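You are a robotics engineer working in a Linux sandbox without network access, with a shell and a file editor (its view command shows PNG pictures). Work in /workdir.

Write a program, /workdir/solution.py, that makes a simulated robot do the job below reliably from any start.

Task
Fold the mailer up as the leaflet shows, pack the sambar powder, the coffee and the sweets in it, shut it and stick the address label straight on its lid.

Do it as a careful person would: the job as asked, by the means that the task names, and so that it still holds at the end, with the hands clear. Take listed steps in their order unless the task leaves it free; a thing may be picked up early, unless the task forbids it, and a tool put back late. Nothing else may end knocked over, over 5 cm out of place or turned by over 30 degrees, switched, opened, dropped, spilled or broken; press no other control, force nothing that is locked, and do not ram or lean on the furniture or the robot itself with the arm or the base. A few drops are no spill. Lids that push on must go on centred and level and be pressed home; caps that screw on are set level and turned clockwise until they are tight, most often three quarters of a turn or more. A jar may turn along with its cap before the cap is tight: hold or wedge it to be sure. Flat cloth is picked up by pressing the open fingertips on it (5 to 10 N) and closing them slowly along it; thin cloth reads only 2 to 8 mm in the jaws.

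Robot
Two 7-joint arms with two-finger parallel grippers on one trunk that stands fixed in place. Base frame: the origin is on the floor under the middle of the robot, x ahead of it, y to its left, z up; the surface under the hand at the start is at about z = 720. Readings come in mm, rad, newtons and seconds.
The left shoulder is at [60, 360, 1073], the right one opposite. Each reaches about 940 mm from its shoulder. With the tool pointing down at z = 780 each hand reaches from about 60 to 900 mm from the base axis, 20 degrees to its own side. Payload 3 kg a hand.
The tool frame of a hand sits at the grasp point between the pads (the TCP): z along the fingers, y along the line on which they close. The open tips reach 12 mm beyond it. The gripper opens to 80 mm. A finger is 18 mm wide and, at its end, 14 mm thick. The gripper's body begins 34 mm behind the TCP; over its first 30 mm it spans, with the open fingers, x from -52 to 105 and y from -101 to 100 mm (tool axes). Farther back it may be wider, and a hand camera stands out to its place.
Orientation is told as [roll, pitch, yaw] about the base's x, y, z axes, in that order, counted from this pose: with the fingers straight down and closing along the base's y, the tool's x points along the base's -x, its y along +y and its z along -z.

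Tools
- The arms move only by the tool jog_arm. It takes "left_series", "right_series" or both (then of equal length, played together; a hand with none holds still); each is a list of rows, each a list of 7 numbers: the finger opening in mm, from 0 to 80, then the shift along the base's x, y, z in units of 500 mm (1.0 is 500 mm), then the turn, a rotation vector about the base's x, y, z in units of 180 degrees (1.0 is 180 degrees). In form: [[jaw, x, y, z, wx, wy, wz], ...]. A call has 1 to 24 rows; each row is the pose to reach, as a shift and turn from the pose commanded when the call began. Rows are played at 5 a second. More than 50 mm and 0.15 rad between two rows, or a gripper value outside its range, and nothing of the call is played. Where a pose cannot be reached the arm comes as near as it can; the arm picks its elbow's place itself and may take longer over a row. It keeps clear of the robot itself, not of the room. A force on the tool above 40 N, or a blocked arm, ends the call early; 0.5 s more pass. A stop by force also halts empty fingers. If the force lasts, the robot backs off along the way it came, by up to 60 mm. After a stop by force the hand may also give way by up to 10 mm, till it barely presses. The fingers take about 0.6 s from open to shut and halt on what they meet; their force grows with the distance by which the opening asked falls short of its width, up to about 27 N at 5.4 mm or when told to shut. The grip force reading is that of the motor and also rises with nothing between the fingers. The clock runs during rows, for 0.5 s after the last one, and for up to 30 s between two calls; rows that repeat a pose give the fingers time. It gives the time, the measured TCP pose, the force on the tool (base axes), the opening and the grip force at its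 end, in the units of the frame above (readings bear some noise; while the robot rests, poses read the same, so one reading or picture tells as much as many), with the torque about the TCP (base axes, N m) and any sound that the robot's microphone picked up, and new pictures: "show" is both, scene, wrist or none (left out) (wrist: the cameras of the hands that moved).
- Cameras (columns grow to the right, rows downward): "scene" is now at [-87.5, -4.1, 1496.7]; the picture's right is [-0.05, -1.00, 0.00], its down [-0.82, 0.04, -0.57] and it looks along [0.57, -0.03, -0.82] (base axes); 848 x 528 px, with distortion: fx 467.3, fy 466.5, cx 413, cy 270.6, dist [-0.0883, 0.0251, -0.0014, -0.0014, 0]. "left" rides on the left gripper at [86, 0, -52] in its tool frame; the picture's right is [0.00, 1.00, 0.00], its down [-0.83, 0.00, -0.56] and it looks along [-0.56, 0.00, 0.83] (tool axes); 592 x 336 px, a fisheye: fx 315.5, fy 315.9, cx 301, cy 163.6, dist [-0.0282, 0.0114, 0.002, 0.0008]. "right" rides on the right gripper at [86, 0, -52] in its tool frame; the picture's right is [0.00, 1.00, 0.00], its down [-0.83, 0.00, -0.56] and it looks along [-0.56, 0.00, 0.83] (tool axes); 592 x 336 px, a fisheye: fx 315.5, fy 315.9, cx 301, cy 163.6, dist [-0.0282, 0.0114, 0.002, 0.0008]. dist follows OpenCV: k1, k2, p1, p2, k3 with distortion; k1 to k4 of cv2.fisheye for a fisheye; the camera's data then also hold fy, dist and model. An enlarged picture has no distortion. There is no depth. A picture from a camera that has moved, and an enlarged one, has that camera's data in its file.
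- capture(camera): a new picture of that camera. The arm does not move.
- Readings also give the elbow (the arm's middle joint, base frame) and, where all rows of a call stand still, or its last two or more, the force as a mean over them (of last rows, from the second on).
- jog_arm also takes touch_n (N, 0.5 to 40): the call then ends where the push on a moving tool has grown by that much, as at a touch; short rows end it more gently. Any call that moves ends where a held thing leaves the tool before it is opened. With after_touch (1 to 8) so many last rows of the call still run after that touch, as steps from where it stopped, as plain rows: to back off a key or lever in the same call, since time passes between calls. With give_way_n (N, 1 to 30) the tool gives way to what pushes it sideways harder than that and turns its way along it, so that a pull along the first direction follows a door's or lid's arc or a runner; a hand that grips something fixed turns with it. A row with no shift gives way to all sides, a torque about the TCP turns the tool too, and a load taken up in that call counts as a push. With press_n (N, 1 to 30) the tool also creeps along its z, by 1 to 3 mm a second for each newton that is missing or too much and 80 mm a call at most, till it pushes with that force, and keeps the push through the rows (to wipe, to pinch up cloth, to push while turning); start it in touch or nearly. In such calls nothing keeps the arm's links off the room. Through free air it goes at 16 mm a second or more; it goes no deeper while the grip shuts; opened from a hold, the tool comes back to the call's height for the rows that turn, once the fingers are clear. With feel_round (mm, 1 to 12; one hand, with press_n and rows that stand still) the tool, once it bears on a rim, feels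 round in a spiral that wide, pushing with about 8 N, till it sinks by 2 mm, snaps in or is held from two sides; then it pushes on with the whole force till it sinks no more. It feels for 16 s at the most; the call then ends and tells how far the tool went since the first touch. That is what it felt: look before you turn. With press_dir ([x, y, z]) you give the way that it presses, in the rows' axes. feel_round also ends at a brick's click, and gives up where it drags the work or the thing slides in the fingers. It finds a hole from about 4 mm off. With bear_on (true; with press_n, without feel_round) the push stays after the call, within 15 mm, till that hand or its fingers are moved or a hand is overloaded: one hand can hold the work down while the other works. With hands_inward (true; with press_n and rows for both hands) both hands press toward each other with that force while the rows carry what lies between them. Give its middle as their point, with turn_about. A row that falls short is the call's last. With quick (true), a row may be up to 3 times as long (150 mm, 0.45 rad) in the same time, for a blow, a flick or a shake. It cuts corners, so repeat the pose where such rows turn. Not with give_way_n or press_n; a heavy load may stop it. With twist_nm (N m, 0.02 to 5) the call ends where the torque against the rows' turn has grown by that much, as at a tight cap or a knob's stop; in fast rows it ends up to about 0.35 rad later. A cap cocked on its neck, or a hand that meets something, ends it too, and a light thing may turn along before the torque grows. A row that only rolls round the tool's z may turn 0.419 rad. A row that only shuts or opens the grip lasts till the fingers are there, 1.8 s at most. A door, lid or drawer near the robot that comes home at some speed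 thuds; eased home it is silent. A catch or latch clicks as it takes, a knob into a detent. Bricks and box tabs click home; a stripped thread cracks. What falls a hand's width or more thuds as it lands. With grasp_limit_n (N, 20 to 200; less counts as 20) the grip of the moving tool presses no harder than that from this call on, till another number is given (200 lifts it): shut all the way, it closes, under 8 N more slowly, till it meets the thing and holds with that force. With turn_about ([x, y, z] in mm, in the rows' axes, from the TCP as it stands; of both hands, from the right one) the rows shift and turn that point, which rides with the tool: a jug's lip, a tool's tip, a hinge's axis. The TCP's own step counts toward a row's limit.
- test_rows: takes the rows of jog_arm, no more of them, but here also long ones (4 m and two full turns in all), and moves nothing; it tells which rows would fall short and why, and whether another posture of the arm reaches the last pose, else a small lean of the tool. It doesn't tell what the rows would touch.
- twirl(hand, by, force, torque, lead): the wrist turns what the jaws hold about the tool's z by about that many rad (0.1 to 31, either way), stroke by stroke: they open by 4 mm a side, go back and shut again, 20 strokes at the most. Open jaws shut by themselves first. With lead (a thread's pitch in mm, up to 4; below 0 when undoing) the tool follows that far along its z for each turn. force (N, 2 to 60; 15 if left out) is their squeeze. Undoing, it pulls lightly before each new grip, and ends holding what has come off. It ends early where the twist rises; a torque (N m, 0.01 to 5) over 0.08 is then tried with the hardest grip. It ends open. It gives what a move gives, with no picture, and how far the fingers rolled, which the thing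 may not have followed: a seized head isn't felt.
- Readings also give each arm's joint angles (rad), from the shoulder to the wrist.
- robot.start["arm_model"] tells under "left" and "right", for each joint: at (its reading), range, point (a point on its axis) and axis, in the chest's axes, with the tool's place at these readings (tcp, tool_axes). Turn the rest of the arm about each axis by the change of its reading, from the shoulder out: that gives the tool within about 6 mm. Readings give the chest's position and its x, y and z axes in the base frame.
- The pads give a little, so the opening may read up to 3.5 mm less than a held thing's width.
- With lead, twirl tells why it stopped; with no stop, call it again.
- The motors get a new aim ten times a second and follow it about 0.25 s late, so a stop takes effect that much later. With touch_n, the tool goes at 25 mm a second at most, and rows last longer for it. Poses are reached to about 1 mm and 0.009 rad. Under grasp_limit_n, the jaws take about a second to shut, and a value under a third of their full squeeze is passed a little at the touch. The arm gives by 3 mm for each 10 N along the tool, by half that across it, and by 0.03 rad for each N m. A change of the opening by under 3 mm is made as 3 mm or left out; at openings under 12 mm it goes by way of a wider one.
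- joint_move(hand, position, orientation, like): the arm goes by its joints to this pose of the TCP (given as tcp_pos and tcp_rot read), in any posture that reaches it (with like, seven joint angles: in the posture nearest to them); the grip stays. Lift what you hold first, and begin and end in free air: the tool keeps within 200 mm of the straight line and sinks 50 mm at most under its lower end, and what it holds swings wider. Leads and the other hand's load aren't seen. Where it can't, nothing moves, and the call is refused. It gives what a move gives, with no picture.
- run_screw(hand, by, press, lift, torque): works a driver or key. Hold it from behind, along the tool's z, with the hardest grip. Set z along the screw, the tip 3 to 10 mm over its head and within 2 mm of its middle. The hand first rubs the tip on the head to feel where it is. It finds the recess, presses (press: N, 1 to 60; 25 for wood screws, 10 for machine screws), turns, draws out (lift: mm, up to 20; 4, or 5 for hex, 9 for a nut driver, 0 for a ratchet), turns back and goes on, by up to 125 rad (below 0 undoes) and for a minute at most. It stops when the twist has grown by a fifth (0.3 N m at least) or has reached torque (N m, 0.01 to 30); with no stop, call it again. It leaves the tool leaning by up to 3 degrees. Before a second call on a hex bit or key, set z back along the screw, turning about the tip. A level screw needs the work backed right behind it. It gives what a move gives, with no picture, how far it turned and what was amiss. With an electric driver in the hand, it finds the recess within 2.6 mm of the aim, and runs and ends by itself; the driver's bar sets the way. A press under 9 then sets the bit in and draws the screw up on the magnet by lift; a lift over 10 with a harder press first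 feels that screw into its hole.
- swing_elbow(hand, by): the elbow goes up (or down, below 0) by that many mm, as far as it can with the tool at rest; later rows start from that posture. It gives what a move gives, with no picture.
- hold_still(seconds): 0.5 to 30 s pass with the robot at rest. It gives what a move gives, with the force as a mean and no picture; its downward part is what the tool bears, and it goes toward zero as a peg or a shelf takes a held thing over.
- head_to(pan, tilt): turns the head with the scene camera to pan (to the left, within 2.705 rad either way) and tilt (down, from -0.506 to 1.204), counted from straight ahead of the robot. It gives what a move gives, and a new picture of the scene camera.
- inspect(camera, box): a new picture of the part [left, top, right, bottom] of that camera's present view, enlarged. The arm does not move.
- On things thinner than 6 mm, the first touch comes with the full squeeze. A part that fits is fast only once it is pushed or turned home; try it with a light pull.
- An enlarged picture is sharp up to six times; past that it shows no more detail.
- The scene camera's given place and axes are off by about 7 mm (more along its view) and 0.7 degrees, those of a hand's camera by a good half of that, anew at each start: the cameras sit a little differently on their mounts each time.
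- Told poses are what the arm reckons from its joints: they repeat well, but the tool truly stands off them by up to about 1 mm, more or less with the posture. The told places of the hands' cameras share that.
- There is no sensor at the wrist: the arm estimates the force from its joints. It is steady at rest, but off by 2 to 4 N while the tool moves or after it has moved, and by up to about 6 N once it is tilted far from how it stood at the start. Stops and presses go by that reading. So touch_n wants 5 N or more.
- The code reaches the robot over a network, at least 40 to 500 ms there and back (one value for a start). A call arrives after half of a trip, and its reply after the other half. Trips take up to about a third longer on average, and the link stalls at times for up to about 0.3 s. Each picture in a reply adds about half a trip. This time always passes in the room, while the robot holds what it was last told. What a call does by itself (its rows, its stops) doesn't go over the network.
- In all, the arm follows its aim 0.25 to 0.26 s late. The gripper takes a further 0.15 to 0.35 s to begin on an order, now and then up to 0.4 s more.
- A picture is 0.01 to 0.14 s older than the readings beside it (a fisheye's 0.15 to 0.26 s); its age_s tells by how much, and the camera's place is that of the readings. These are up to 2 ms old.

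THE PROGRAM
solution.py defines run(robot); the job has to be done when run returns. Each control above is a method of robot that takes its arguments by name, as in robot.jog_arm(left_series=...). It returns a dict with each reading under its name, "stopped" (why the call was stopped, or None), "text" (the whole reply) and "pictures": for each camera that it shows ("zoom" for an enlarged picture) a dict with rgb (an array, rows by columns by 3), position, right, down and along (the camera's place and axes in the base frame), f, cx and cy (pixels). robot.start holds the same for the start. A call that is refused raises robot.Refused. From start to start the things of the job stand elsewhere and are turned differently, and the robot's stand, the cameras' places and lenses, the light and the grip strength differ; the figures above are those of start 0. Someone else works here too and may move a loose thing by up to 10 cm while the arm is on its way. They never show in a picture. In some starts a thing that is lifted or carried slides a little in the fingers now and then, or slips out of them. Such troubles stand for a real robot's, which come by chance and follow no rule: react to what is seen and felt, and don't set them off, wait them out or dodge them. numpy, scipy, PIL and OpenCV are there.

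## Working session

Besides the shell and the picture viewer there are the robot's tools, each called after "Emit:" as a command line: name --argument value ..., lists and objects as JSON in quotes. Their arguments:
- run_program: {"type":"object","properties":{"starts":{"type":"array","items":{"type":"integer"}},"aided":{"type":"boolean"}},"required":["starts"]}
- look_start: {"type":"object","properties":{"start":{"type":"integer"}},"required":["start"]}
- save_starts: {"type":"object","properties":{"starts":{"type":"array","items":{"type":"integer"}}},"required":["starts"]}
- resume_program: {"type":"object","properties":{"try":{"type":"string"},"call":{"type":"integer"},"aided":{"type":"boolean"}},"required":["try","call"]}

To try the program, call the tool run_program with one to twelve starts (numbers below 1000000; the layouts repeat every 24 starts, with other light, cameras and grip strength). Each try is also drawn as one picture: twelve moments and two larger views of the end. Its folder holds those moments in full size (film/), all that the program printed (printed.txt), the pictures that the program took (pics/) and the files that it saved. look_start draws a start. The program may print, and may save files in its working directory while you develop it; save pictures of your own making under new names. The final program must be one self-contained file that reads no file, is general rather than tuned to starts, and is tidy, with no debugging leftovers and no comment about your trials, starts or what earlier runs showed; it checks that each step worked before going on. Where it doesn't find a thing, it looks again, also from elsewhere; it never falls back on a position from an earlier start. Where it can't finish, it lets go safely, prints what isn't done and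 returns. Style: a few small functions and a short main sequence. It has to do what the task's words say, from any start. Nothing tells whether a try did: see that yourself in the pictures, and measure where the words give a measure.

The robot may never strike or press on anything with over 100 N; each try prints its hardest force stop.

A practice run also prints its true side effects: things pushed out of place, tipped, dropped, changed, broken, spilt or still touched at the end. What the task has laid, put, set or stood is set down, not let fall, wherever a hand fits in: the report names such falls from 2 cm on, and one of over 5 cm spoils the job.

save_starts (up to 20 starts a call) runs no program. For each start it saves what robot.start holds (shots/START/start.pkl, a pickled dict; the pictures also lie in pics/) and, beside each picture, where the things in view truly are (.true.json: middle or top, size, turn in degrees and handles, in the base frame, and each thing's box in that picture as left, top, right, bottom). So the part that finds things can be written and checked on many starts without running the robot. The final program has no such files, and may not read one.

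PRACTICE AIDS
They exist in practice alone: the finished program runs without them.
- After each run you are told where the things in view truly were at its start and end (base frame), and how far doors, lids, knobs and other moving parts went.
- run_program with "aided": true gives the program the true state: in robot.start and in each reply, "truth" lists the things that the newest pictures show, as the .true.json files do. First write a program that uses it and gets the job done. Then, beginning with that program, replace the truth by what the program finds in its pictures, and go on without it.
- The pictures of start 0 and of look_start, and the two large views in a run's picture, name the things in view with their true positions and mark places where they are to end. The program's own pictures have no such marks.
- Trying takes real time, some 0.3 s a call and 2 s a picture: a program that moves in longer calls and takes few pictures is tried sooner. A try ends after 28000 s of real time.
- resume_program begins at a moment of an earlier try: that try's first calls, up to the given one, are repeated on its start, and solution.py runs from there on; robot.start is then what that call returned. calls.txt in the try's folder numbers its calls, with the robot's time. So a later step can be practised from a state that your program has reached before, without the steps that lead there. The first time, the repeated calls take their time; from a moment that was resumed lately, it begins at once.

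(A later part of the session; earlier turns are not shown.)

```bash
cd /workdir && cat p0_core.py p1_model.py
```

```text
"""Fold a mailer, pack three cartons in it, shut it and stick the address label on its lid.

Lengths are in mm and angles in degrees. The mailer's frame has its origin on the table under the
middle of the base, u to the right, v toward the lid and z up.
"""
import re
from collections import namedtuple
from contextlib import suppress
from copy import copy

import cv2
import numpy as np
from numpy.lib.stride_tricks import sliding_window_view
from scipy import ndimage, optimize
from scipy.spatial.transform import Rotation

TABLE = 720.0
X, Y, Z = np.eye(3)
SIDE = {'right': 1, 'left': -1}
OTHER = {'right': 'left', 'left': 'right'}
SHOULDER = {'right': (60, -360), 'left': (60, 360)}


class Trouble(Exception):
    """A step did not come out as it should."""


# ---------------------------------------------------------------- poses and motion

DOWN = np.diag([-1.0, 1.0, -1.0])                                # tool axes at zero roll, pitch and yaw
UPRIGHT = np.array([[0.0, -1, 0], [-1, 0, 0], [0, 0, -1]])       # jaws close along u, camera toward -v
TIP, THICK = 12.4, 13.5                                          # a fingertip's reach and thickness
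FAST, BRISK, SLOW, CREEP = 45.0, 15.0, 5.0, 1.5                  # mm a row
ELBOW_UP = [0.3, 0.0, 0.0, 2.6, 0.5, 0.6, 0.0]                    # joint angles in rad
ELBOW_ASIDE = [-1.0, 0.26, 1.3, 2.6, -0.1, 0.6, 0.35]
ELBOW_IN = [1.5, 0.8, -1.35, 2.6, 1.6, 1.05, -0.8]
ELBOW_OUT = [-1.3, 0.6, 1.5, 2.5, -0.7, 0.8, 0.6]

Way = namedtuple('Way', 'p R jaw step')


def rot(axis, angle):
    return Rotation.from_rotvec(np.radians(angle) * np.asarray(axis, float)).as_matrix()


def arc(angle):
    return np.array([np.cos(np.radians(angle)), np.sin(np.radians(angle))])


def attitude(yaw=0.0, to_u=0.0, to_v=0.0):
    """The upright hand, turned by yaw and then leaning toward +u and +v."""
    return rot(X, -to_v) @ rot(Y, to_u) @ rot(Z, yaw) @ UPRIGHT


def foremost(R, way, jaw=0.0):
    """The point of the fingertips, in tool axes, that lies farthest along a direction."""
    corners = np.array([[x, y * (jaw / 2 + THICK), TIP] for x in (-9, 9) for y in (-1, 1)])
    reach = corners @ R.T @ np.asarray(way, float)
    return corners[reach > reach.max() - 0.01].mean(0)


def between(keys, step):
    """Rows of numbers that lead from key row to key row, changing by no more than step."""
    keys = np.array(keys, float)
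    rows = [keys[0]]
    for a, b in zip(keys, keys[1:]):
        rows += list(np.linspace(a, b, int(np.ceil(np.abs(b - a).max() / step)) + 1)[1:])
    return rows


class Frame:
    """A level frame on the table. With side -1 it is mirrored, so that one plan serves both hands."""

    def __init__(self, x, y, yaw, side=1):
        self.pose, self.side = np.array([x, y, yaw], float), side
        self.origin = np.array([x, y, TABLE])
        self.axes = rot(Z, yaw) @ np.diag([side, 1.0, 1.0])

    def of(self, hand):
        return Frame(*self.pose, SIDE[hand])

    def moved(self, u, v, turn=0.0):
        return Frame(*self.world((u, v, 0))[:2], self.pose[2] + turn)

    def near(self, other, within):
        """A degree of turn counts as 2 mm."""
        return np.abs((self.pose - other.pose) * (1, 1, 2)).max() <= within

    def world(self, points):
        return self.origin + np.asarray(points, float) @ self.axes.T

    def local(self, points):
        return (np.asarray(points, float) - self.origin) @ self.axes

    def way(self, point, R, jaw=0.0, step=FAST, tool=(0, 0, TIP)):
        """The waypoint that puts a point of the tool on a point of this frame."""
        return Way(self.world(np.asarray(point, float) - R @ np.asarray(tool, float)),
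                   self.axes @ R @ np.diag([1.0, self.side, 1.0]), jaw, step)


HOME = Frame(470, 0, -90)


def swing_twist(hand, way):
    """An orientation as a lean and a twist, the twist counted within the wrist's range."""
    along = way.R[:, 2]
    lean = Rotation.align_vectors([along], [-Z])[0]
    flat = lean.inv().as_matrix() @ way.R @ DOWN
    x, y = (way.p - 207 * along)[:2] - SHOULDER[hand]
    middle = np.arctan2(y, x) + SIDE[hand] * np.pi / 4
    twist = (np.arctan2(flat[1, 0], flat[0, 0]) - middle + np.pi) % (2 * np.pi) - np.pi + middle
    return np.r_[lean.as_rotvec(), twist]


def rows_between(hand, a, b):
    """Poses from waypoint a to b, close enough together for jog_arm."""
    first, last = swing_twist(hand, a), swing_twist(hand, b)
    count = max(1, int(np.ceil(np.linalg.norm(b.p - a.p) / b.step - 1e-6)))
    while True:
        parts = np.linspace(0, 1, count + 1)
        angles = first + np.outer(parts, last - first)
        turns = Rotation.from_rotvec(angles[:, :3]) * Rotation.from_rotvec(np.outer(angles[:, 3], Z))
        if (turns[1:] * turns[:-1].inv()).magnitude().max() < 0.147:
            return [Way(a.p + f * (b.p - a.p), R @ DOWN, a.jaw + f * (b.jaw - a.jaw), b.step)
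                    for f, R in zip(parts[1:], turns.as_matrix()[1:])]
        count += 1


class Arms:
    """Plays waypoints and keeps what each hand was last told and what the robot last replied."""

    def __init__(self, robot):
        self.robot, self.reply, self.heard, self.labeller = robot, robot.start, '', None
        self.at = {hand: self.measured(hand, self.gap(hand)) for hand in SIDE}

    def gap(self, hand):
        return float(self.reply[hand + '_finger_gap'])

    def force(self, hand):
        return np.array(self.reply[hand + '_force'], float)

    def measured(self, hand, jaw):
        R = Rotation.from_euler('xyz', self.reply[hand + '_tcp_rot']).as_matrix() @ DOWN
        return Way(np.array(self.reply[hand + '_tcp_pos'], float), R, jaw, FAST)

    def jaws(self, hand, *openings):
        return [self.at[hand]._replace(jaw=jaw) for jaw in openings]

    def raised(self, hand, by, step=FAST):
        return self.at[hand]._replace(p=self.at[hand].p + by * Z, step=step)

    def at_height(self, hand, z, step=FAST):
        return self.raised(hand, TABLE + TIP + z - self.at[hand].p[2], step)

    def drawn_back(self, hand, by, step=FAST):
        return self.at[hand]._replace(p=self.at[hand].p - by * self.at[hand].R[:, 2], step=step)

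    def wait(self, seconds):
        self.reply = self.robot.hold_still(seconds=seconds)

    def unwind(self, hand, way, posture):
        """Goes to a waypoint in free air and brings the arm as near to a posture as it can be there."""
        self.move(hand, [way])
        for like in between([self.reply[hand + '_joint angles'], posture], 1.0)[1:]:
            self.reply = self.robot.joint_move(hand=hand, position=way.p.tolist(), like=like.tolist(),
                                               orientation=Rotation.from_matrix(way.R @ DOWN).as_euler('xyz').tolist())

    def move(self, hand, ways, **options):
        self.move_both({hand: ways}, **options)

    def rows(self, plans):
        """For each row of a move, the poses of the hands that take part."""
        paths = {hand: [row for a, b in zip([self.at[hand]] + ways, ways) for row in rows_between(hand, a, b)]
                 for hand, ways in plans.items()}
        return [{hand: path[:i + 1][-1] for hand, path in paths.items()} for i in range(max(map(len, paths.values())))]

    def move_both(self, plans, **options):
        """Moves the hands together. After a first stop, or a row just out of reach, they are eased back onto their paths."""
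        rows, resting, stops, why = self.rows(plans), dict(self.at), 0, ''
        while rows:
            easing = why and self.rows({hand: [way._replace(step=SLOW)] for hand, way in {**resting, **rows[0]}.items()})
            played, why = self.play((easing or rows)[:24], options)
            rows = rows if easing else rows[played - 1:]
            stops += bool(self.reply['stopped'])
            aims = {} if self.reply['stopped'] else rows.pop(0)
            if stops > 1 or any(np.linalg.norm(way.p - self.at[hand].p) > 20 for hand, way in aims.items()):
                raise Trouble(why)

    def play(self, rows, options):
        """One call of jog_arm. Gives the number of the row at which it ended, and why if it ended early."""
        def numbers(start, way):
            return np.r_[np.clip(way.jaw, 0, 80), (way.p - start.p) / 500, Rotation.from_matrix(way.R @ start.R.T).as_rotvec() / np.pi].tolist()

        series = {hand + '_series': [numbers(self.at[hand], row[hand]) for row in rows] for hand in rows[0]}
        self.reply = self.robot.jog_arm(**series, **options)
        self.heard += self.reply['text']
        why = self.reply['stopped'] or ''.join(re.findall('out of reach.*', self.reply['text']))
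        played = min(len(rows), int((re.findall(r'row (\d+)', why) or [24])[0]))
        self.at.update(rows[played - 1])
        if why:
            short = [hand for hand in SIDE if self.reply['stopped'] or f'{hand} hand out of reach' in self.reply['text']]
            self.at.update({hand: self.measured(hand, self.at[hand].jaw) for hand in short})
        return played, why


# ---------------------------------------------------------------- the mailer's shape

def both_halves(outline):
    return outline + [(-u, v) for u, v in reversed(outline)]


def make_panels():
    """For each panel of the flat blank: its parent, a point of its crease, the crease's axis, its outline."""
    corner = [tuple(np.array([55, 268]) + 23 * arc(a)) for a in (0, 30, 60, 90)]
    ear = [(90, 57), (137, 57), (140, 60), (140, 105), (113, 120.5), (90, 120.5)]
    wing = [(81.3, 125), (101, 130), (121, 143), (142, 168), (142, 200), (81.3, 222)]
    panels = {
        'base': (None, (0, 0), X, both_halves([(93, -54), (93, 54)])),
        'front': ('base', (0, -54), -X, both_halves([(90, -54), (90, -122.5)])),
        'back': ('base', (0, 54), X, both_halves([(90, 54), (90, 122.3)])),
        'lid': ('back', (0, 122.3), X, both_halves([(81.3, 122.3), (81.3, 226.8)])),
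        'tuck': ('lid', (0, 226.8), X, both_halves([(78, 226.8)] + corner))}
    for hand, s in SIDE.items():
        for name, parent, outline in (
                ('front ear', 'front', [(u, -v) for u, v in ear]), ('back ear', 'back', ear), ('wing', 'lid', wing),
                ('outer', 'base', [(93, -55.5), (162, -55.5), (162, 55.5), (93, 55.5)]),
                ('top', hand + ' outer', [(162, -51), (169, -51), (169, 51), (162, 51)]),
                ('inner', hand + ' top', [(169, -51), (236.3, -48.3), (236.3, 48.3), (169, 51)])):
            panels[f'{hand} {name}'] = (parent, (s * outline[0][0], 0), -s * Y, [(s * u, v) for u, v in outline])
    return panels


PANELS = make_panels()


def carried_by(name):
    return [name] + [each for child, panel in PANELS.items() if panel[0] == name for each in carried_by(child)]


def panel_poses(folds):
    """For each panel, the rotation and shift that take it from the flat blank to its folded place."""
    poses = {None: (np.eye(3), np.zeros(3))}
    for name, (parent, point, axis, _) in PANELS.items():
        R, t = poses[parent]
        turn, pivot = rot(axis, folds.get(name, 0.0)), np.r_[point, 1.5]
        poses[name] = (R @ turn, t + R @ (pivot - turn @ pivot))
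    return poses


def rims(name):
    """A panel's rims in the flat blank, each as its two ends and the way outward."""
    corners = np.insert(np.array(PANELS[name][3], float), 2, 1.5, 1)
    for a, b in zip(corners, np.roll(corners, -1, 0)):
        out = np.cross(b - a, Z) / np.linalg.norm(b - a)
        yield a, b, out * np.sign(out @ (a - corners.mean(0)))


LIT, INSIDE, OUTSIDE = np.array([[0.55, 0.45], [0.4, -0.25], [0.1, -0.6]])     # card's hue and brightness, from the table's
FACES = {name: np.array([(*Z, 3), (*-Z, 0)] + [(*out, out @ a) for a, _, out in rims(name)]) for name in PANELS}
MARKS = np.array([(number, *point, *np.cross(Z, out)) for number, name in enumerate(PANELS) for a, b, out in rims(name)
                  for point in np.linspace(a, b, int(np.linalg.norm(b - a) / 6) + 2)[1:-1]])


def placed(M, poses, marks):
    """Where marks on the rims lie in the room, and which way the rims run there."""
    R, t = (np.array(part)[marks[:, 0].astype(int)] for part in zip(*(poses[name] for name in PANELS)))
    return M.world(np.einsum('nij,nj->ni', R, marks[:, 1:4]) + t), np.einsum('nij,nj->ni', R, marks[:, 4:]) @ M.axes.T


def cast(M, poses, eye, targets):
    """Follows rays from the eye: at what share of the way to its target each meets card, and the tone that it sees."""
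    eye, rays = M.local(eye), (targets - eye).reshape(-1, 3) @ M.axes
    share, tones = np.full(len(rays), np.inf), np.zeros((len(rays), 2))
    for name, faces in FACES.items():
        normals = faces[:, :3] @ poses[name][0].T
        rates = normals @ rays.T + 1e-9
        meets = (faces[:, 3] + normals @ (poses[name][1] - eye))[:, None] / rates
        entries = np.where(rates < 0, meets, 0)
        hit = entries.max(0) < np.minimum(share, np.where(rates > 0, meets, np.inf).min(0))
        shaded = np.array([INSIDE] + [OUTSIDE] * (len(faces) - 1))
        share[hit] = entries[:, hit].max(0)
        tones[hit] = (shaded + (LIT - shaded) * normals[:, 2:].clip(0))[entries[:, hit].argmax(0)]
    return share.reshape(targets.shape[:-1]), tones.reshape(*targets.shape[:-1], 2)
```

```bash
cd /workdir && cat p2_vision.py
```

```text
# ---------------------------------------------------------------- seeing

class Camera:
    """What is learnt about a camera: how it sits on its mount, and the colour that it sees in the table."""

    def __init__(self, doubt):
        self.doubt, self.error, self.wood = np.repeat(doubt, 3), np.zeros(6), None


class View:
    """A picture as hue, brightness and warmth, each counted from the table's."""

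    def __init__(self, camera, picture):
        self.camera, self.picture, self.eye = camera, picture, np.array(picture['position'], float)
        self.axes = np.array([picture['right'], picture['down'], picture['along']])
        r, g, b = np.log(cv2.GaussianBlur(picture['rgb'].astype(np.float32), (0, 0), 0.8) + 4).transpose(2, 0, 1)
        self.colours = np.dstack([4 * (2 * g - r - b), g, r - b])
        if camera.wood is None:
            seen = self.from_above(self.colours, Frame(540, 0, -90), 0, (500, 220), 5, np.nan).reshape(-1, 3)
            warm = np.median(seen[seen[:, 2] > np.nanmedian(seen[:, 2])], axis=0)
            camera.wood = np.median(seen[(np.abs(seen - warm) < (0.3, 1, 0.2)).all(1)], axis=0)
        self.colours -= camera.wood
        self.brown = np.float32((np.abs(self.colours[..., 0]) < 1) & (np.abs(self.colours[..., 2]) < 0.35))

    def project(self, points):
        picture, error = self.picture, self.camera.error
        q = ((points - self.eye) @ self.axes.T - error[:3]) @ rot(error[3:], 1)
        flat = q[..., :2] / np.maximum(q[..., 2:], 1)
        if 'dist' in picture:
            r = np.linalg.norm(flat, axis=-1, keepdims=True) + 1e-9
            bent = np.arctan(r) if picture['model'] == 'fisheye' else r
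            flat = flat * bent / r * (1 + picture['dist'][0] * bent ** 2 + picture['dist'][1] * bent ** 4)
        return flat * (picture['f'], picture.get('fy', picture['f'])) + (picture['cx'], picture['cy'])

    def turned(self, R, about):
        """The same picture, as if the room were turned about a point."""
        view = copy(self)
        view.eye, view.axes = about + R @ (self.eye - about), self.axes @ R.T
        return view

    def from_above(self, image, F, z, half, step, beyond=0.0):
        """The image laid out on a level plane round a frame's origin: columns go along u, rows along v."""
        return sample(image, self.project(level_grid(F, z, half, step)), beyond)


def level_grid(F, z, half, step):
    u, v = np.meshgrid(*(np.arange(-h, h + step / 2, step) for h in half))
    return F.world(np.dstack([u, v, np.full(u.shape, z)]))


def sample(image, pixels, beyond=0.0):
    return cv2.remap(image, np.clip(pixels, -9, 9999).astype(np.float32), None, cv2.INTER_LINEAR, borderValue=(beyond,) * 3)


Edges = namedtuple('Edges', 'marks pixels normals clearness')


def edges_seen(view, M, poses, reach, marks=MARKS):
    """Looks across each rim, up to reach pixels either way, for the change of tone that is expected there."""
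    points, runs = placed(M, poses, marks)
    across = np.cross(runs, points - view.eye)
    pixels = view.project(points)
    normals = (view.project(points + across * 1e-3) - pixels) * 1e3
    scale = np.linalg.norm(normals, axis=1, keepdims=True) + 1e-9
    across, normals = across / scale, normals / scale
    share, expected = cast(M, poses, view.eye, points[:, None] + np.arange(-5, 5.1, 0.5)[:, None] * across[:, None])
    expected = ndimage.gaussian_filter1d(expected, 2, axis=1, order=1, mode='nearest')
    lines = pixels[:, None] + np.arange(-5 - reach, 5.1 + reach, 0.5)[:, None] * normals[:, None]
    seen = np.gradient(sample(view.colours, lines)[..., :2], axis=1)
    contrast = np.sum(expected ** 2, axis=(1, 2))
    match = np.einsum('nscw,nwc->ns', sliding_window_view(seen, 21, 1), expected) / (contrast[:, None] + 0.01)
    plain = sliding_window_view(sample(view.brown, lines), 21, 1).mean(2) > 0.85
    match *= plain
    best = match.argmax(1)
    distances = np.linalg.norm(points - view.eye, axis=1)
    shown = (np.abs(share[:, 10] - 1) * distances < 6) & (distances > 150) & (contrast > 0.015)
    found = marks, pixels + (best[:, None] / 2 - reach) * normals, normals, np.clip(4 * match.max(1) - 0.6, 0, 1)
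    return Edges(*(part[shown & plain.any(1)] for part in found))


def fit_mailer(views, M, folds, loose=(), cameras=(), reaches=(14, 8, 4, 3)):
    """Fits the mailer's pose and its loose folds, and the mounts of the given cameras, to the edges in the views."""
    expected = np.array([folds[name] for name in loose])

    def state(x):
        for camera, error in zip(cameras, x[3 + len(loose):].reshape(-1, 6)):
            camera.error = error
        return Frame(*x[:3]), {**folds, **dict(zip(loose, x[3:]))}

    def misfit(x):
        F, angles = state(x)
        poses = panel_poses(angles)
        return np.concatenate([np.sum((view.project(placed(F, poses, e.marks)[0]) - e.pixels) * e.normals, 1)
                               for view, e in zip(views, edges)])

    def doubts(x):
        return np.concatenate([(x[3:3 + len(loose)] - expected) / 4] + [2 * c.error / c.doubt for c in cameras])

    x = np.concatenate([M.pose, expected] + [camera.error for camera in cameras])
    for reach in reaches:
        F, angles = state(x)
        edges = [edges_seen(view, F, panel_poses(angles), reach) for view in views]
        for scale in (reach, reach / 3):
            weights = np.concatenate([e.clearness for e in edges]) / np.hypot(1, misfit(x) / scale)
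            x = optimize.least_squares(lambda y: np.r_[weights * misfit(y), doubts(y), (y - x) / 100], x, method='lm', max_nfev=2 * len(x) + 2).x
    return state(x)


def search_mailer(view, M, folds, half, turns):
    """The pose, within half of the given one, at which the mailer's tones best match the picture."""
    step, size, level, poses = 6, 360, Frame(*M.pose[:2], 0), panel_poses(folds)
    seen = view.from_above(view.colours[..., :2].clip(-0.7, 0.7) * view.brown[..., None], level, 0, np.add(half, size), step)
    found = []
    for yaw in M.pose[2] + np.asarray(turns):
        tones = cast(Frame(*M.pose[:2], yaw), poses, view.eye, level_grid(level, 0, (size, size), step))[1]
        _, score, _, place = cv2.minMaxLoc(cv2.matchTemplate(seen, np.float32(tones), cv2.TM_CCORR))
        found.append((score / np.sum(tones ** 2), *(M.pose[:2] + step * np.array(place) - half), yaw))
    return Frame(*max(found)[1:])


def clearness(views, M, folds, marks=MARKS):
    """For each mark that should show in the views, how clearly it does, from 0 to 1."""
    return np.concatenate([edges_seen(view, M, panel_poses(folds), 2, marks).clearness for view in views])


def scan_fold(views, M, folds, name):
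    """The angle of one fold that the pictures bear out best."""
    marks = MARKS[np.isin(list(PANELS), carried_by(name))[MARKS[:, 0].astype(int)]]
    return max(range(-9, 130, 3), key=lambda angle: np.sum(clearness(views, M, {**folds, name: angle}, marks) - 0.6))


Patch = namedtuple('Patch', 'half rim contrast')       # a white rectangle, and how the rim round it differs in colour
CARTONS = {name: Patch((18, 33), 3, contrast) for name, contrast in
           (('sambar powder', (-1.6, 0, 0.7)), ('coffee', (-0.7, 0, -0.6)), ('sweets', (1.7, 0, 0.65)))}
ON_FEEDER, IN_JAWS, ON_CARD = (Patch((30, 42.5), 6, contrast) for contrast in ((0, -1, 0), (0, 0, 0.4), (0.2, -0.4, 0.35)))


def match_patch(view, patch, F, z, reach, turns, step):
    """The frame, within reach of the given one, in which a patch at height z matches best, and how well."""
    size = np.ceil(np.add(patch.half, patch.rim) / step) * step
    rim = np.clip((np.abs(F.local(level_grid(F, z, size, step))[..., :2]) - patch.half).max(2) / step + 0.5, 0, 1)
    pattern, found = np.float32((rim - rim.mean())[..., None] * patch.contrast), []
    for turn in turns:
        seen = view.from_above(view.colours, F.moved(0, 0, turn), z, size + reach, step)
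        seen[..., 1] = ndimage.grey_closing(seen[..., 1], int(8 / step) * 2 + 1)
        likeness, strength = (cv2.matchTemplate(seen * np.not_equal(patch.contrast, 0), pattern, method)
                              for method in (cv2.TM_CCOEFF_NORMED, cv2.TM_CCOEFF))
        _, score, _, place = cv2.minMaxLoc(likeness * np.clip(2 * strength / np.sum(pattern ** 2), 0, 1))
        found.append((score, turn, *(step * np.array(place) - reach)))
    score, turn, u, v = max(found)
    return F.moved(0, 0, turn).moved(u, v), score


def find_patch(view, patch, F, z, reach, swing=90):
    F = match_patch(view, patch, F, z, reach, range(-swing, swing, 10), 2.5)[0]
    return match_patch(view, patch, F, z, 6, np.arange(-8, 8.1, 0.5), 1)


class Eyes:
    """Keeps track of where the mailer lies and how far each of its creases is folded."""

    def __init__(self, robot):
        self.robot = robot
        self.cameras = {'scene': Camera((7, 0.7)), 'left': Camera((4, 0.4)), 'right': Camera((4, 0.4))}
        self.scene = self.view('scene')
        self.M, self.folds, self.loose, self.room = HOME, dict.fromkeys(PANELS, 0.0), set(), None

    def view(self, name):
        self.robot.hold_still(seconds=0.5)
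        return View(self.cameras[name], self.robot.capture(camera=name)['pictures'][name])

    def zoom(self, point, half=110):
        half, size = np.array([1.6, 1]) * half, np.array(self.scene.brown.shape[::-1])
        middle = np.clip(self.scene.project(point), half, size - half)
        box = [int(edge) for edge in (*(middle - half), *(middle + half))]
        return View(self.cameras['scene'], self.robot.inspect(camera='scene', box=box)['pictures']['zoom'])

    def views(self):
        hands = [self.view(hand) for hand in SIDE]
        return [self.zoom(self.M.world((0, 45, 40)))] + hands

    def guesses(self, view, doubtful):
        """Poses and folds to start a fit from: as last known, then as found by searching the picture."""
        yield self.M, self.folds
        for folds in [self.folds] + [{**self.folds, name: angle} for name in doubtful[:1] for angle in (45, 80, 0)]:
            yield search_mailer(view, self.M, folds, (132, 132), range(-45, 46, 5)), folds

    def look(self, *doubtful):
        """Finds the mailer anew. The doubtful folds may stand at any angle."""
        views, fits = self.views(), []
        self.loose.update(*map(carried_by, doubtful))
        loose = [name for name in PANELS if name in self.loose]
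        for M, folds in self.guesses(views[0], doubtful):
            M, folds = fit_mailer(views, M, folds, loose, reaches=(14, 8, 4))
            for name in doubtful:
                folds[name] = scan_fold(views, M, folds, name)
            M, folds = fit_mailer(views, M, folds, loose, reaches=(5, 3))
            fits.append((clearness(views, M, folds).mean() - 0.04 * bool(fits), M, folds))
            if fits[-1][0] > 0.65:
                break
            doubtful = loose
        quality, M, folds = max(fits, key=lambda fit: fit[0])
        if not quality > 0.45:
            raise Trouble('the mailer is not to be made out')
        self.M, self.folds = M, folds
        return M

    def confirm(self, *doubtful):
        """Checks that the mailer has stayed about where it was."""
        before = self.M
        if not self.look(*doubtful).near(before, 20):
            raise Trouble('the mailer has moved')
        return self.M

    def expect(self, name, angle, slack):
        """Checks that a fold stands at an angle."""
        self.folds[name] = angle
        self.confirm(name)
        if abs(self.folds[name] - angle) > slack:
            raise Trouble(f'the {name} panel stands at {self.folds[name]:.0f} degrees, not {angle:.0f}')
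        return self.M

    def settle(self, *names):
        """Notes that these folds are locked square."""
        self.folds.update(dict.fromkeys(names, 90.0))
        self.loose -= set(names)
```

```bash
cd /workdir && cat p3_steps.py p4_pack.py
```

```text
# ---------------------------------------------------------------- holding and moving the mailer

def hover(F, u=230, v=-30, z=170):
    return F.way((u, v, z), attitude(0, 22, 12))


def pressing(F, u, v, R, jaw, depth):
    """Waypoints that set the fingertips down on the flat card and press."""
    tool = foremost(R, -Z, jaw)
    return [F.way((u, v, z), R, jaw, step, tool) for z, step in ((130, FAST), (30, 25), (7, 8), (3 - depth, CREEP))]


def lift_off(arms, hand, by=110):
    return [arms.raised(hand, 12, 4), arms.raised(hand, by)]


def carried(way, start, goal):
    """Waypoints that take a hand along while the mailer's frame goes from start to goal."""
    point, R = start.local(way.p), start.axes.T @ way.R
    scale = np.array([1, 1, 4])
    return [Frame(*pose / scale).way(point, R, way.jaw, tool=(0, 0, 0))
            for pose in between([start.pose * scale, goal.pose * scale], 12)]


def drag(arms, M, goal):
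    """Slides the flat blank under the fingertips of both hands."""
    arms.move_both({hand: pressing(M.of(hand), 125, 0, attitude(25 * SIDE[hand], 0, 20), 0, 4) for hand in SIDE})
    arms.move_both({hand: carried(arms.at[hand], M, goal) for hand in SIDE})
    arms.move_both({hand: lift_off(arms, hand) for hand in SIDE})


def hold_front(arms, M, hand, u=62, lean=15):
    """Pinches the front wall upright and bears on it a little."""
    F, R = M.of(hand), attitude(90, lean)
    arms.move(hand, [F.way((u + lean, -85, 140), R, 50), F.way((u + lean, -60, 85), R, 50, 25), F.way((u, -57, 39), R, 50, BRISK)]
              + [F.way((u, -54.5, 39), R, jaw) for jaw in (30, 15, 0, 0)] + [F.way((u, -54.5, 36), R, 0, CREEP)])
    if not 1.5 < arms.gap(hand) < 5:
        raise Trouble('the front wall is not in the jaws')


def carry(arms, hand, M, goal):
    """Slides the mailer by its pinched front wall."""
    arms.move(hand, [arms.raised(hand, 3, CREEP)])
    arms.move_both({each: carried(arms.at[each], M, goal) for each in SIDE})
    arms.move(hand, [arms.raised(hand, -3, CREEP)])


def let_go(arms, M, hand):
    arms.move(hand, arms.jaws(hand, 45, 45))
    up = arms.drawn_back(hand, 60, 25)
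    arms.move(hand, [up, up._replace(p=up.p + M.axes @ (0, -10, 40)), hover(M.of(hand))])


def tipping(F, way, angles):
    """Waypoints that tip the held mailer onto the flap on the holder's side."""
    pivot = F.world((165, 0, 0))
    turns = [rot(F.axes[:, 1], F.side * angle) for angle in angles]
    return [Way(pivot + R @ (way.p - pivot) + min(angle, 4) * Z, R @ way.R, 0, FAST) for R, angle in zip(turns, angles)]


# ---------------------------------------------------------------- folding

def pry_front(arms, M):
    """Lifts the front wall by the friction of a fingertip's corner on its edge."""
    F, R = M.of('right'), attitude(-25, 0, 2)
    tool = foremost(R, Y)

    def at(angle, reach, z, step):
        c, s = arc(angle)
        return F.way((40, -54 + min(3, angle / 10) - reach * c - 1.8 * s, 1.5 + z + reach * s - 1.8 * c), R, 0, step, tool)

    arms.move('right', [at(0, 76, 90, FAST), at(0, 76, 25, 25), at(0, 76, 6, 8), at(0, 74, 1.5, CREEP), at(0, 62.5, 1.5, CREEP),
                        at(0, 62.5, -1.2, CREEP), at(0, 62.5, -1.2, CREEP)])
    arms.move('right', [at(a, np.interp(a, [20, 50], [62.5, 64]), 0, SLOW) for a in [1, 2, *range(4, 68, 3)]])
    arms.move('right', [at(67, 76, 0, 4), at(67, 95, 0, BRISK), at(15, 100, 0, FAST)])


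def crease_front(arms, M):
    F = M.of('right')

    def at(angle, reach, step=BRISK):
        c, s = arc(angle)
        R = attitude(0, 0, -np.interp(angle, [90, 135], [20, 28]))
        return F.way((50, -54 - reach * c - 1.5 * s, 1.5 + reach * s - 1.5 * c), R, 0, step, (-9, 0, TIP))

    arms.move('right', [at(10, 92), at(10, 72)] + [at(*key) for key in between([(10, 72), (40, 50), (60, 50)], 5)]
              + [at(a, 50) for a in (70, 80, 90, 100, 110, 120, 128, 133, 136, 138, 140)])
    arms.wait(8)
    arms.move('right', [at(a, 50) for a in range(123, 50, -12)] + [at(66, 95, FAST), hover(F)])


def behind_back(angle, reach, u):
    """A point on the outside of the back wall or of the lid in line with it."""
    c, s = arc(angle)
    return np.array([u, 54 + reach * c + 1.5 * s, 1.5 + reach * s - 1.5 * c])


def fork(M, angle, reach, u, follow, swing, lean, step=FAST):
    """The open right hand round the side of the tuck flap, one finger behind it."""
    return M.way(behind_back(angle, reach, u), rot(X, follow) @ rot(Z, swing) @ attitude(0, lean), 80, step, (0, -40, TIP))


def lift_back(arms, M):
    """Tips the held blank to get a finger under the tuck flap, and lifts lid and back wall off the table by it."""
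    L, grip = M.of('left'), arms.at['left']
    arms.move_both({'left': tipping(L, grip, range(3, 16, 3)), 'right': [fork(M, 40, 230, 190, 0, 0, 30)]})
    arms.move('right', [fork(M, 20, 210, 165, 0, 0, 55), fork(M, 9, 202, 140, 0, 0, 55, 20), fork(M, 9, 202, 54, 0, 0, 55, BRISK)])
    arms.move('left', tipping(L, grip, (12, 9, 6, 4, 2, 1)))
    arms.move('left', arms.jaws('left', 45, 45))
    arms.move('left', [arms.raised('left', 70, 25)] + pressing(L, 50, -20, attitude(0, 24, 8), 40, 7))
    keys = [(9, 202, 54, 0, 0, 55), (15, 204, 54, 8, 8, 64), (40, 210, 53, 36, 32, 78), (65, 211, 50, 62, 50, 88), (75, 211, 50, 70, 52, 90)]
    arms.move('right', [fork(M, *key) for key in between(keys, 7)])
    arms.wait(1)
    arms.move('right', [fork(M, *key) for key in between([keys[-1], (38, 211, 50, 36, 36, 80)], 8)])
    arms.move('left', lift_off(arms, 'left'))


def swing_back(arms, M):
    keys = [(38, 211, 50, 36, 36, 80), (65, 211, 45, 62, 58, 88), (85, 211, 40, 80, 72, 90), (120, 208, 35, 80, 75, 90)]
    arms.move('right', [fork(M, *key) for key in between(keys, 7)])
    arms.wait(3)
    arms.move('right', [fork(M, a, 210, 35, 80, 75, 90) for a in range(112, 50, -8)] + [fork(M, 56, 265, 35, 70, 75, 90, 25)])


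def crease_back(arms, M):
    F = M.of('right')

    def at(angle, reach, lean, step=FAST):
        return F.way(behind_back(angle, reach, 25), attitude(90, 12, lean), 0, step, (0, THICK, TIP))

    arms.move('right', arms.jaws('right', 40, 0) + [at(55, 255, 12), at(49, 218, 14, 20)] + [at(a, 206, min(a / 3, 35)) for a in range(55, 128, 8)]
              + [at(130, 85, 35, 20), at(134, 64, 32, 10), at(148, 64, 26, 2.5)])
    arms.wait(10)
    arms.move('right', [at(134, 64, 32, 10), at(130, 85, 35, 20)] + [at(a, 206, min(a / 3, 35), 30) for a in range(124, 70, -8)]
              + [at(76, 270, 12), F.way((230, 60, 290), attitude(90)), F.way((280, 0, 250), attitude(90))])


def push_back_ear(arms, M, hand):
    F = M.of(hand)

    def at(angle, reach, z, turn, out, behind, jaw, step=BRISK):
        c, s = arc(angle)
        return F.way((90 + reach * c + 1.5 * s, 57 - reach * s + 1.5 * c, z), rot(Z, -turn) @ attitude(90, out, behind),
                     jaw, step, (-9, -jaw / 2, TIP))

    keys = [(-20, 38, 35, -12, 36, -3, 80), (0, 36, 35, -8, 37, 0, 78), (25, 36, 38, 25, 37, 7, 60), (50, 37, 40, 43, 34, 15, 58),
            (65, 36, 41, 58, 31, 15, 55), (90, 30, 41, 78, 26, 15, 50), (100, 29, 41, 82, 24, 14, 48),
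            (120, 31, 41, 86, 24, 12, 46), (140, 35, 41, 88, 24, 12, 44), (158, 42, 41, 88, 24, 12, 44)]
    arms.move(hand, [at(-10, 90, 110, -8, 26, -3, 80, FAST), at(-16, 62, 58, -12, 36, -3, 80, 25)] + [at(*key) for key in between(keys, 10)])
    arms.wait(4)
    arms.move(hand, [at(a, r, 41, 88, 20, 12, 44) for a, r in ((140, 38), (120, 35), (95, 32), (70, 35))] + [at(70, 55, 100, 90, 10, 12, 44, 25), hover(F)])


def push_front_ear(arms, M, hand):
    F = M.of(hand)

    def at(u, v, z=30, step=BRISK):
        return F.way((u, v, z), attitude(0, 12), 0, step)

    arms.move(hand, [at(138, -94, 100, FAST), at(138, -94), at(138, -48), at(126, -18), at(98, -14), at(68, -24, step=8)])
    arms.wait(4)
    arms.move(hand, [at(98, -18), at(122, -20), at(126, -20, 105, 25), hover(F)])


def square_back(arms, M, hand):
    """Pushes the back wall upright, so that its ear lies low enough for the side wall to roll over it."""
    F = M.of(hand)

    def at(v, z, step=20, u=45):
        return F.way((u, v, z), attitude(0, 10, -6), 0, step, (9, 0, TIP))

    arms.move(hand, [at(20, 275, FAST, 230), at(160, 260, FAST), at(160, 200), at(100, 207, 10), at(27, 210, 10)])
    arms.wait(3)
    arms.move(hand, [at(100, 210, 8), at(100, 265), at(20, 275, FAST, 230), hover(F)])


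def raise_side(arms, M, hand):
    F, holder = M.of(hand), OTHER[hand]

    def under(angle, reach, lean, jaw, step=20):
        c, s = arc(angle)
        return F.way((93 + reach * c + 1.5 * s, -14, 1.5 + reach * s - 1.5 * c), attitude(0, lean), jaw, step, (0, -jaw / 2, TIP))

    grip = arms.at[holder]
    arms.move_both({holder: tipping(M.of(holder), grip, (2, 4, 6, 8)), hand: [under(35, 195, 20, 70, FAST)]})
    arms.move(hand, [under(8, 160, 28, 70), under(9.5, 135, 28, 70, 8), under(13, 133, 28, 70, 8)])
    arms.move_both({holder: tipping(M.of(holder), grip, (6, 4, 2, 1, 0)), hand: [under(20, 130, 25, 70, 4)]})
    keys = [(20, 130, 25, 70), (50, 122, 15, 60), (75, 118, 8, 45), (94, 118, 0, 45)]
    arms.move(hand, [under(*key) for key in between(keys, 7)])
    arms.wait(3)
    arms.move(hand, [under(a, 122, 8, 60) for a in range(85, 34, -10)] + [under(38, 175, 10, 60), F.way((215, -14, 150), attitude(0, 25))])


def roll_side(arms, M, hand):
    """Sweeps the inner wall over and squeezes it to the outer. Rocking the jaws works the tabs in, and the palm presses them home."""
    F = M.of(hand)

    def at(u, z, lean, jaw, step=10):
        return F.way((u, -12, z), attitude(0, lean), jaw, step, (0, jaw / 2, TIP))

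    def rock(jaw, *leans):
        return [at(89.5 - jaw / 2 - lean / 6, 31, lean, jaw, SLOW) for lean in leans]

    arms.move(hand, [at(215, 92, 25, 0, 20), at(182, 92, 25, 0), at(145, 108, 18, 0), at(110, 112, 8, 20), at(86, 106, 0, 60), at(68, 90, 0, 70)])
    arms.move(hand, [at(62, 70, 0, 70, SLOW), at(62, 52, 0, 60, SLOW)]
              + [at(*key) for key in between([(62, 52, 0, 60), (62, 48, 0, 36), (68, 36, 0, 29), (72, 28, 0, 25)], 4)])
    arms.heard = ''
    for lean, jaw in ((-6, 22), (6, 13), (6, 13)):
        arms.move(hand, rock(jaw, lean, lean) + rock(0, lean, lean, lean, lean, lean / 2, 3, 3, 0, -3, -6, -9, -9))
        arms.move(hand, rock(13, -9, -9, -4, 0))
        arms.move(hand, [at(83, 17, 0, 13, CREEP)] * 3 + rock(13, 0))
        if 'click' in arms.heard:
            break
    arms.move(hand, rock(40, 0, 0) + [at(69.5, 110, 0, 40, 25), hover(F)])
    if 'click' not in arms.heard:
        raise Trouble('the tabs have not clicked home')


# ---------------------------------------------------------------- packing and shutting

def move_carton(arms, ways):
    arms.move('left', ways)
    if not 38 < arms.gap('left') < 47:
        raise Trouble('the carton is not in the jaws')


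def over_carton(C, z, jaw=72, step=FAST):
    return C.way((0, 0, z), attitude(0, 0, -5), jaw, step)


def approach_carton(arms, C):
    arms.move('left', [over_carton(C, 105)])
    return 'left'


def gauge_carton(arms, eyes, patch, C):
    """Looks at the carton from just above it. Gives its frame and its height, on the board or beside it."""
    arms.move('left', [over_carton(C, 50, step=25)])
    view = eyes.view('left')
    C, score, top = max(((*find_patch(view, patch, C, top, 20, 10), top) for top in (18, 23, 27)), key=lambda found: found[1])
    if score < 0.6:
        raise Trouble('the carton has moved')
    return C, top


def pick(arms, C, top):
    """Takes a carton by the upper part of its long sides."""
    arms.move('left', [over_carton(C, z, step=8) for z in (top + 10, top - 9)])
    arms.move('left', arms.jaws('left', 52, 0), grasp_limit_n=20)
    move_carton(arms, [over_carton(C, 46, 0, 8)])


def put(arms, M, u):
    """Sets the carton in the box. The hand is wider than the box, so it leans away from the near wall."""
    R, z = rot(Y, -17 * np.sign(u)) @ attitude(0, 0, -5), 19 if u else 29
    move_carton(arms, [over_carton(M.moved(-220, -30), z, 0, 25) for z in (46, 98)])
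    move_carton(arms, [M.way((u, -25, 98), R, 0, 25), M.way((u, 1, 95), R, 0, BRISK)])
    move_carton(arms, [M.way((0.9 * u, 1, z + 14), R, 0, BRISK), M.way((u, 1, z), R, 0, 3)])
    arms.move('left', arms.jaws('left', 48, 48))
    arms.move('left', [M.way((0.95 * u, 1, z + 22), R, 48, 4), M.way((0.9 * u, -5, 120), R, 48, 25)], grasp_limit_n=200)


def put_back(arms, C, top):
    """Sets a carton that is still in the jaws down where it was taken from."""
    if 38 < arms.gap('left') < 47:
        arms.move('left', [arms.at_height('left', 105, BRISK), over_carton(C, 105, 0, 25), over_carton(C, top - 8, 0, 8)])
        arms.move('left', arms.jaws('left', 60, 60))


def fold_wing(arms, M, hand):
    """Pushes the wing round with one finger and squeezes it against the lid, which the other finger backs."""
    F = M.of(hand)

    def at(u, v, jaw=36, z=130, step=10):
        return F.way((u, v, z), attitude(-90, 75), jaw, step, (0, -jaw / 2, TIP))

    arms.move(hand, [F.way((260, 20, 200), attitude(-90, 40), 36), at(175, 82, z=150, step=FAST), at(122, 82, step=20),
                     at(122, 45), at(108, 29), at(90, 26), at(49, 26)])
    arms.move(hand, [at(49, 56.5 - jaw, jaw) for jaw in (30, 24, 19, 16, 16)])
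    arms.wait(6)
    arms.move(hand, [at(49, 33, 24), at(49, 26), at(110, 26), at(170, 10, z=160, step=FAST), hover(F, 270)])


def on_lid(shut, along, deep):
    """A point so far along the lid and so far inside it, with the lid swung forward from upright by shut."""
    c, s = arc(shut)
    return np.array([0, 55 - along * s - deep * c, 69.8 + along * c - deep * s])


def on_tuck(shut, fold, reach, outside=0.0):
    c, s = arc(fold)
    return on_lid(shut, 104.5 + reach * c + outside * s, reach * s - outside * c)


def crease_tuck(arms, M, start):
    """Pinches the tuck flap from the side and rolls it forward."""
    def at(fold, shut, u=57, jaw=0, step=BRISK):
        return M.way(on_tuck(shut, fold, 50) + u * X, rot(X, fold + shut) @ attitude(-90, 82), jaw, step)

    arms.move('right', [M.way((260, 20, 230), attitude(-90, 40), 50), at(*start, 120, 50, FAST)] + [at(*start, jaw=jaw) for jaw in (50, 25, 0, 0)])
    arms.move('right', [at(*key) for key in between([start, (start[0] + 15, 7), (60, 7), (90, 4)], 5)])
    arms.wait(8)
    arms.move('right', [at(*key) for key in between([(90, 4), (50, 2)], 6)] + [at(50, 2, jaw=28)] * 2 + [at(50, 2, 140, 28)])


def tuck_in(arms, M, ajar):
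    """Cages lid and tuck flap between the fingers and leads the flap in behind the front wall."""
    def cage(shut, fold, jaw=None):
        rear, front = on_lid(shut, 46, -1.5), on_tuck(shut, 111, 42, 1.5)
        lean = np.degrees(np.arctan2(front[2] - rear[2], rear[1] - front[1]))
        jaw = jaw or np.linalg.norm(front - rear)
        return M.way(on_tuck(shut, fold, 42, 1.5), attitude(90, 0, lean), jaw, BRISK, (0, jaw / 2, TIP))

    first, caged = cage(ajar + 2, 42, 80), min(ajar + 8, 44)
    arms.move('right', [M.way((220, 40, 280), attitude(0, 30), 80), first._replace(p=first.p + 120 * Z), first]
              + [cage(*key, 80) for key in between([(ajar + 2, 42), (caged, 111)], 6)])
    arms.move('right', [cage(caged, 111, jaw) for jaw in (74, 68, 63, None)] + [cage(*key) for key in between([(caged, 111), (64, 111)], 2)])


def over_lid(M, v, z, lean, jaw, step=CREEP):
    return M.way((0, v, z), attitude(90, 0, lean), jaw, step, (0, -jaw / 2, TIP))


def press_lid(arms, M):
    arms.move('right', [over_lid(M, *key) for key in ((13, 85, -11, 61), (13, 79, -5, 66), (12, 75, 0, 70), (11, 71, 6, 70))])
    arms.wait(8)
    arms.move('right', [over_lid(M, 11, 86, 6, 70), over_lid(M, 11, 170, 6, 70, 25), hover(M)])
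```

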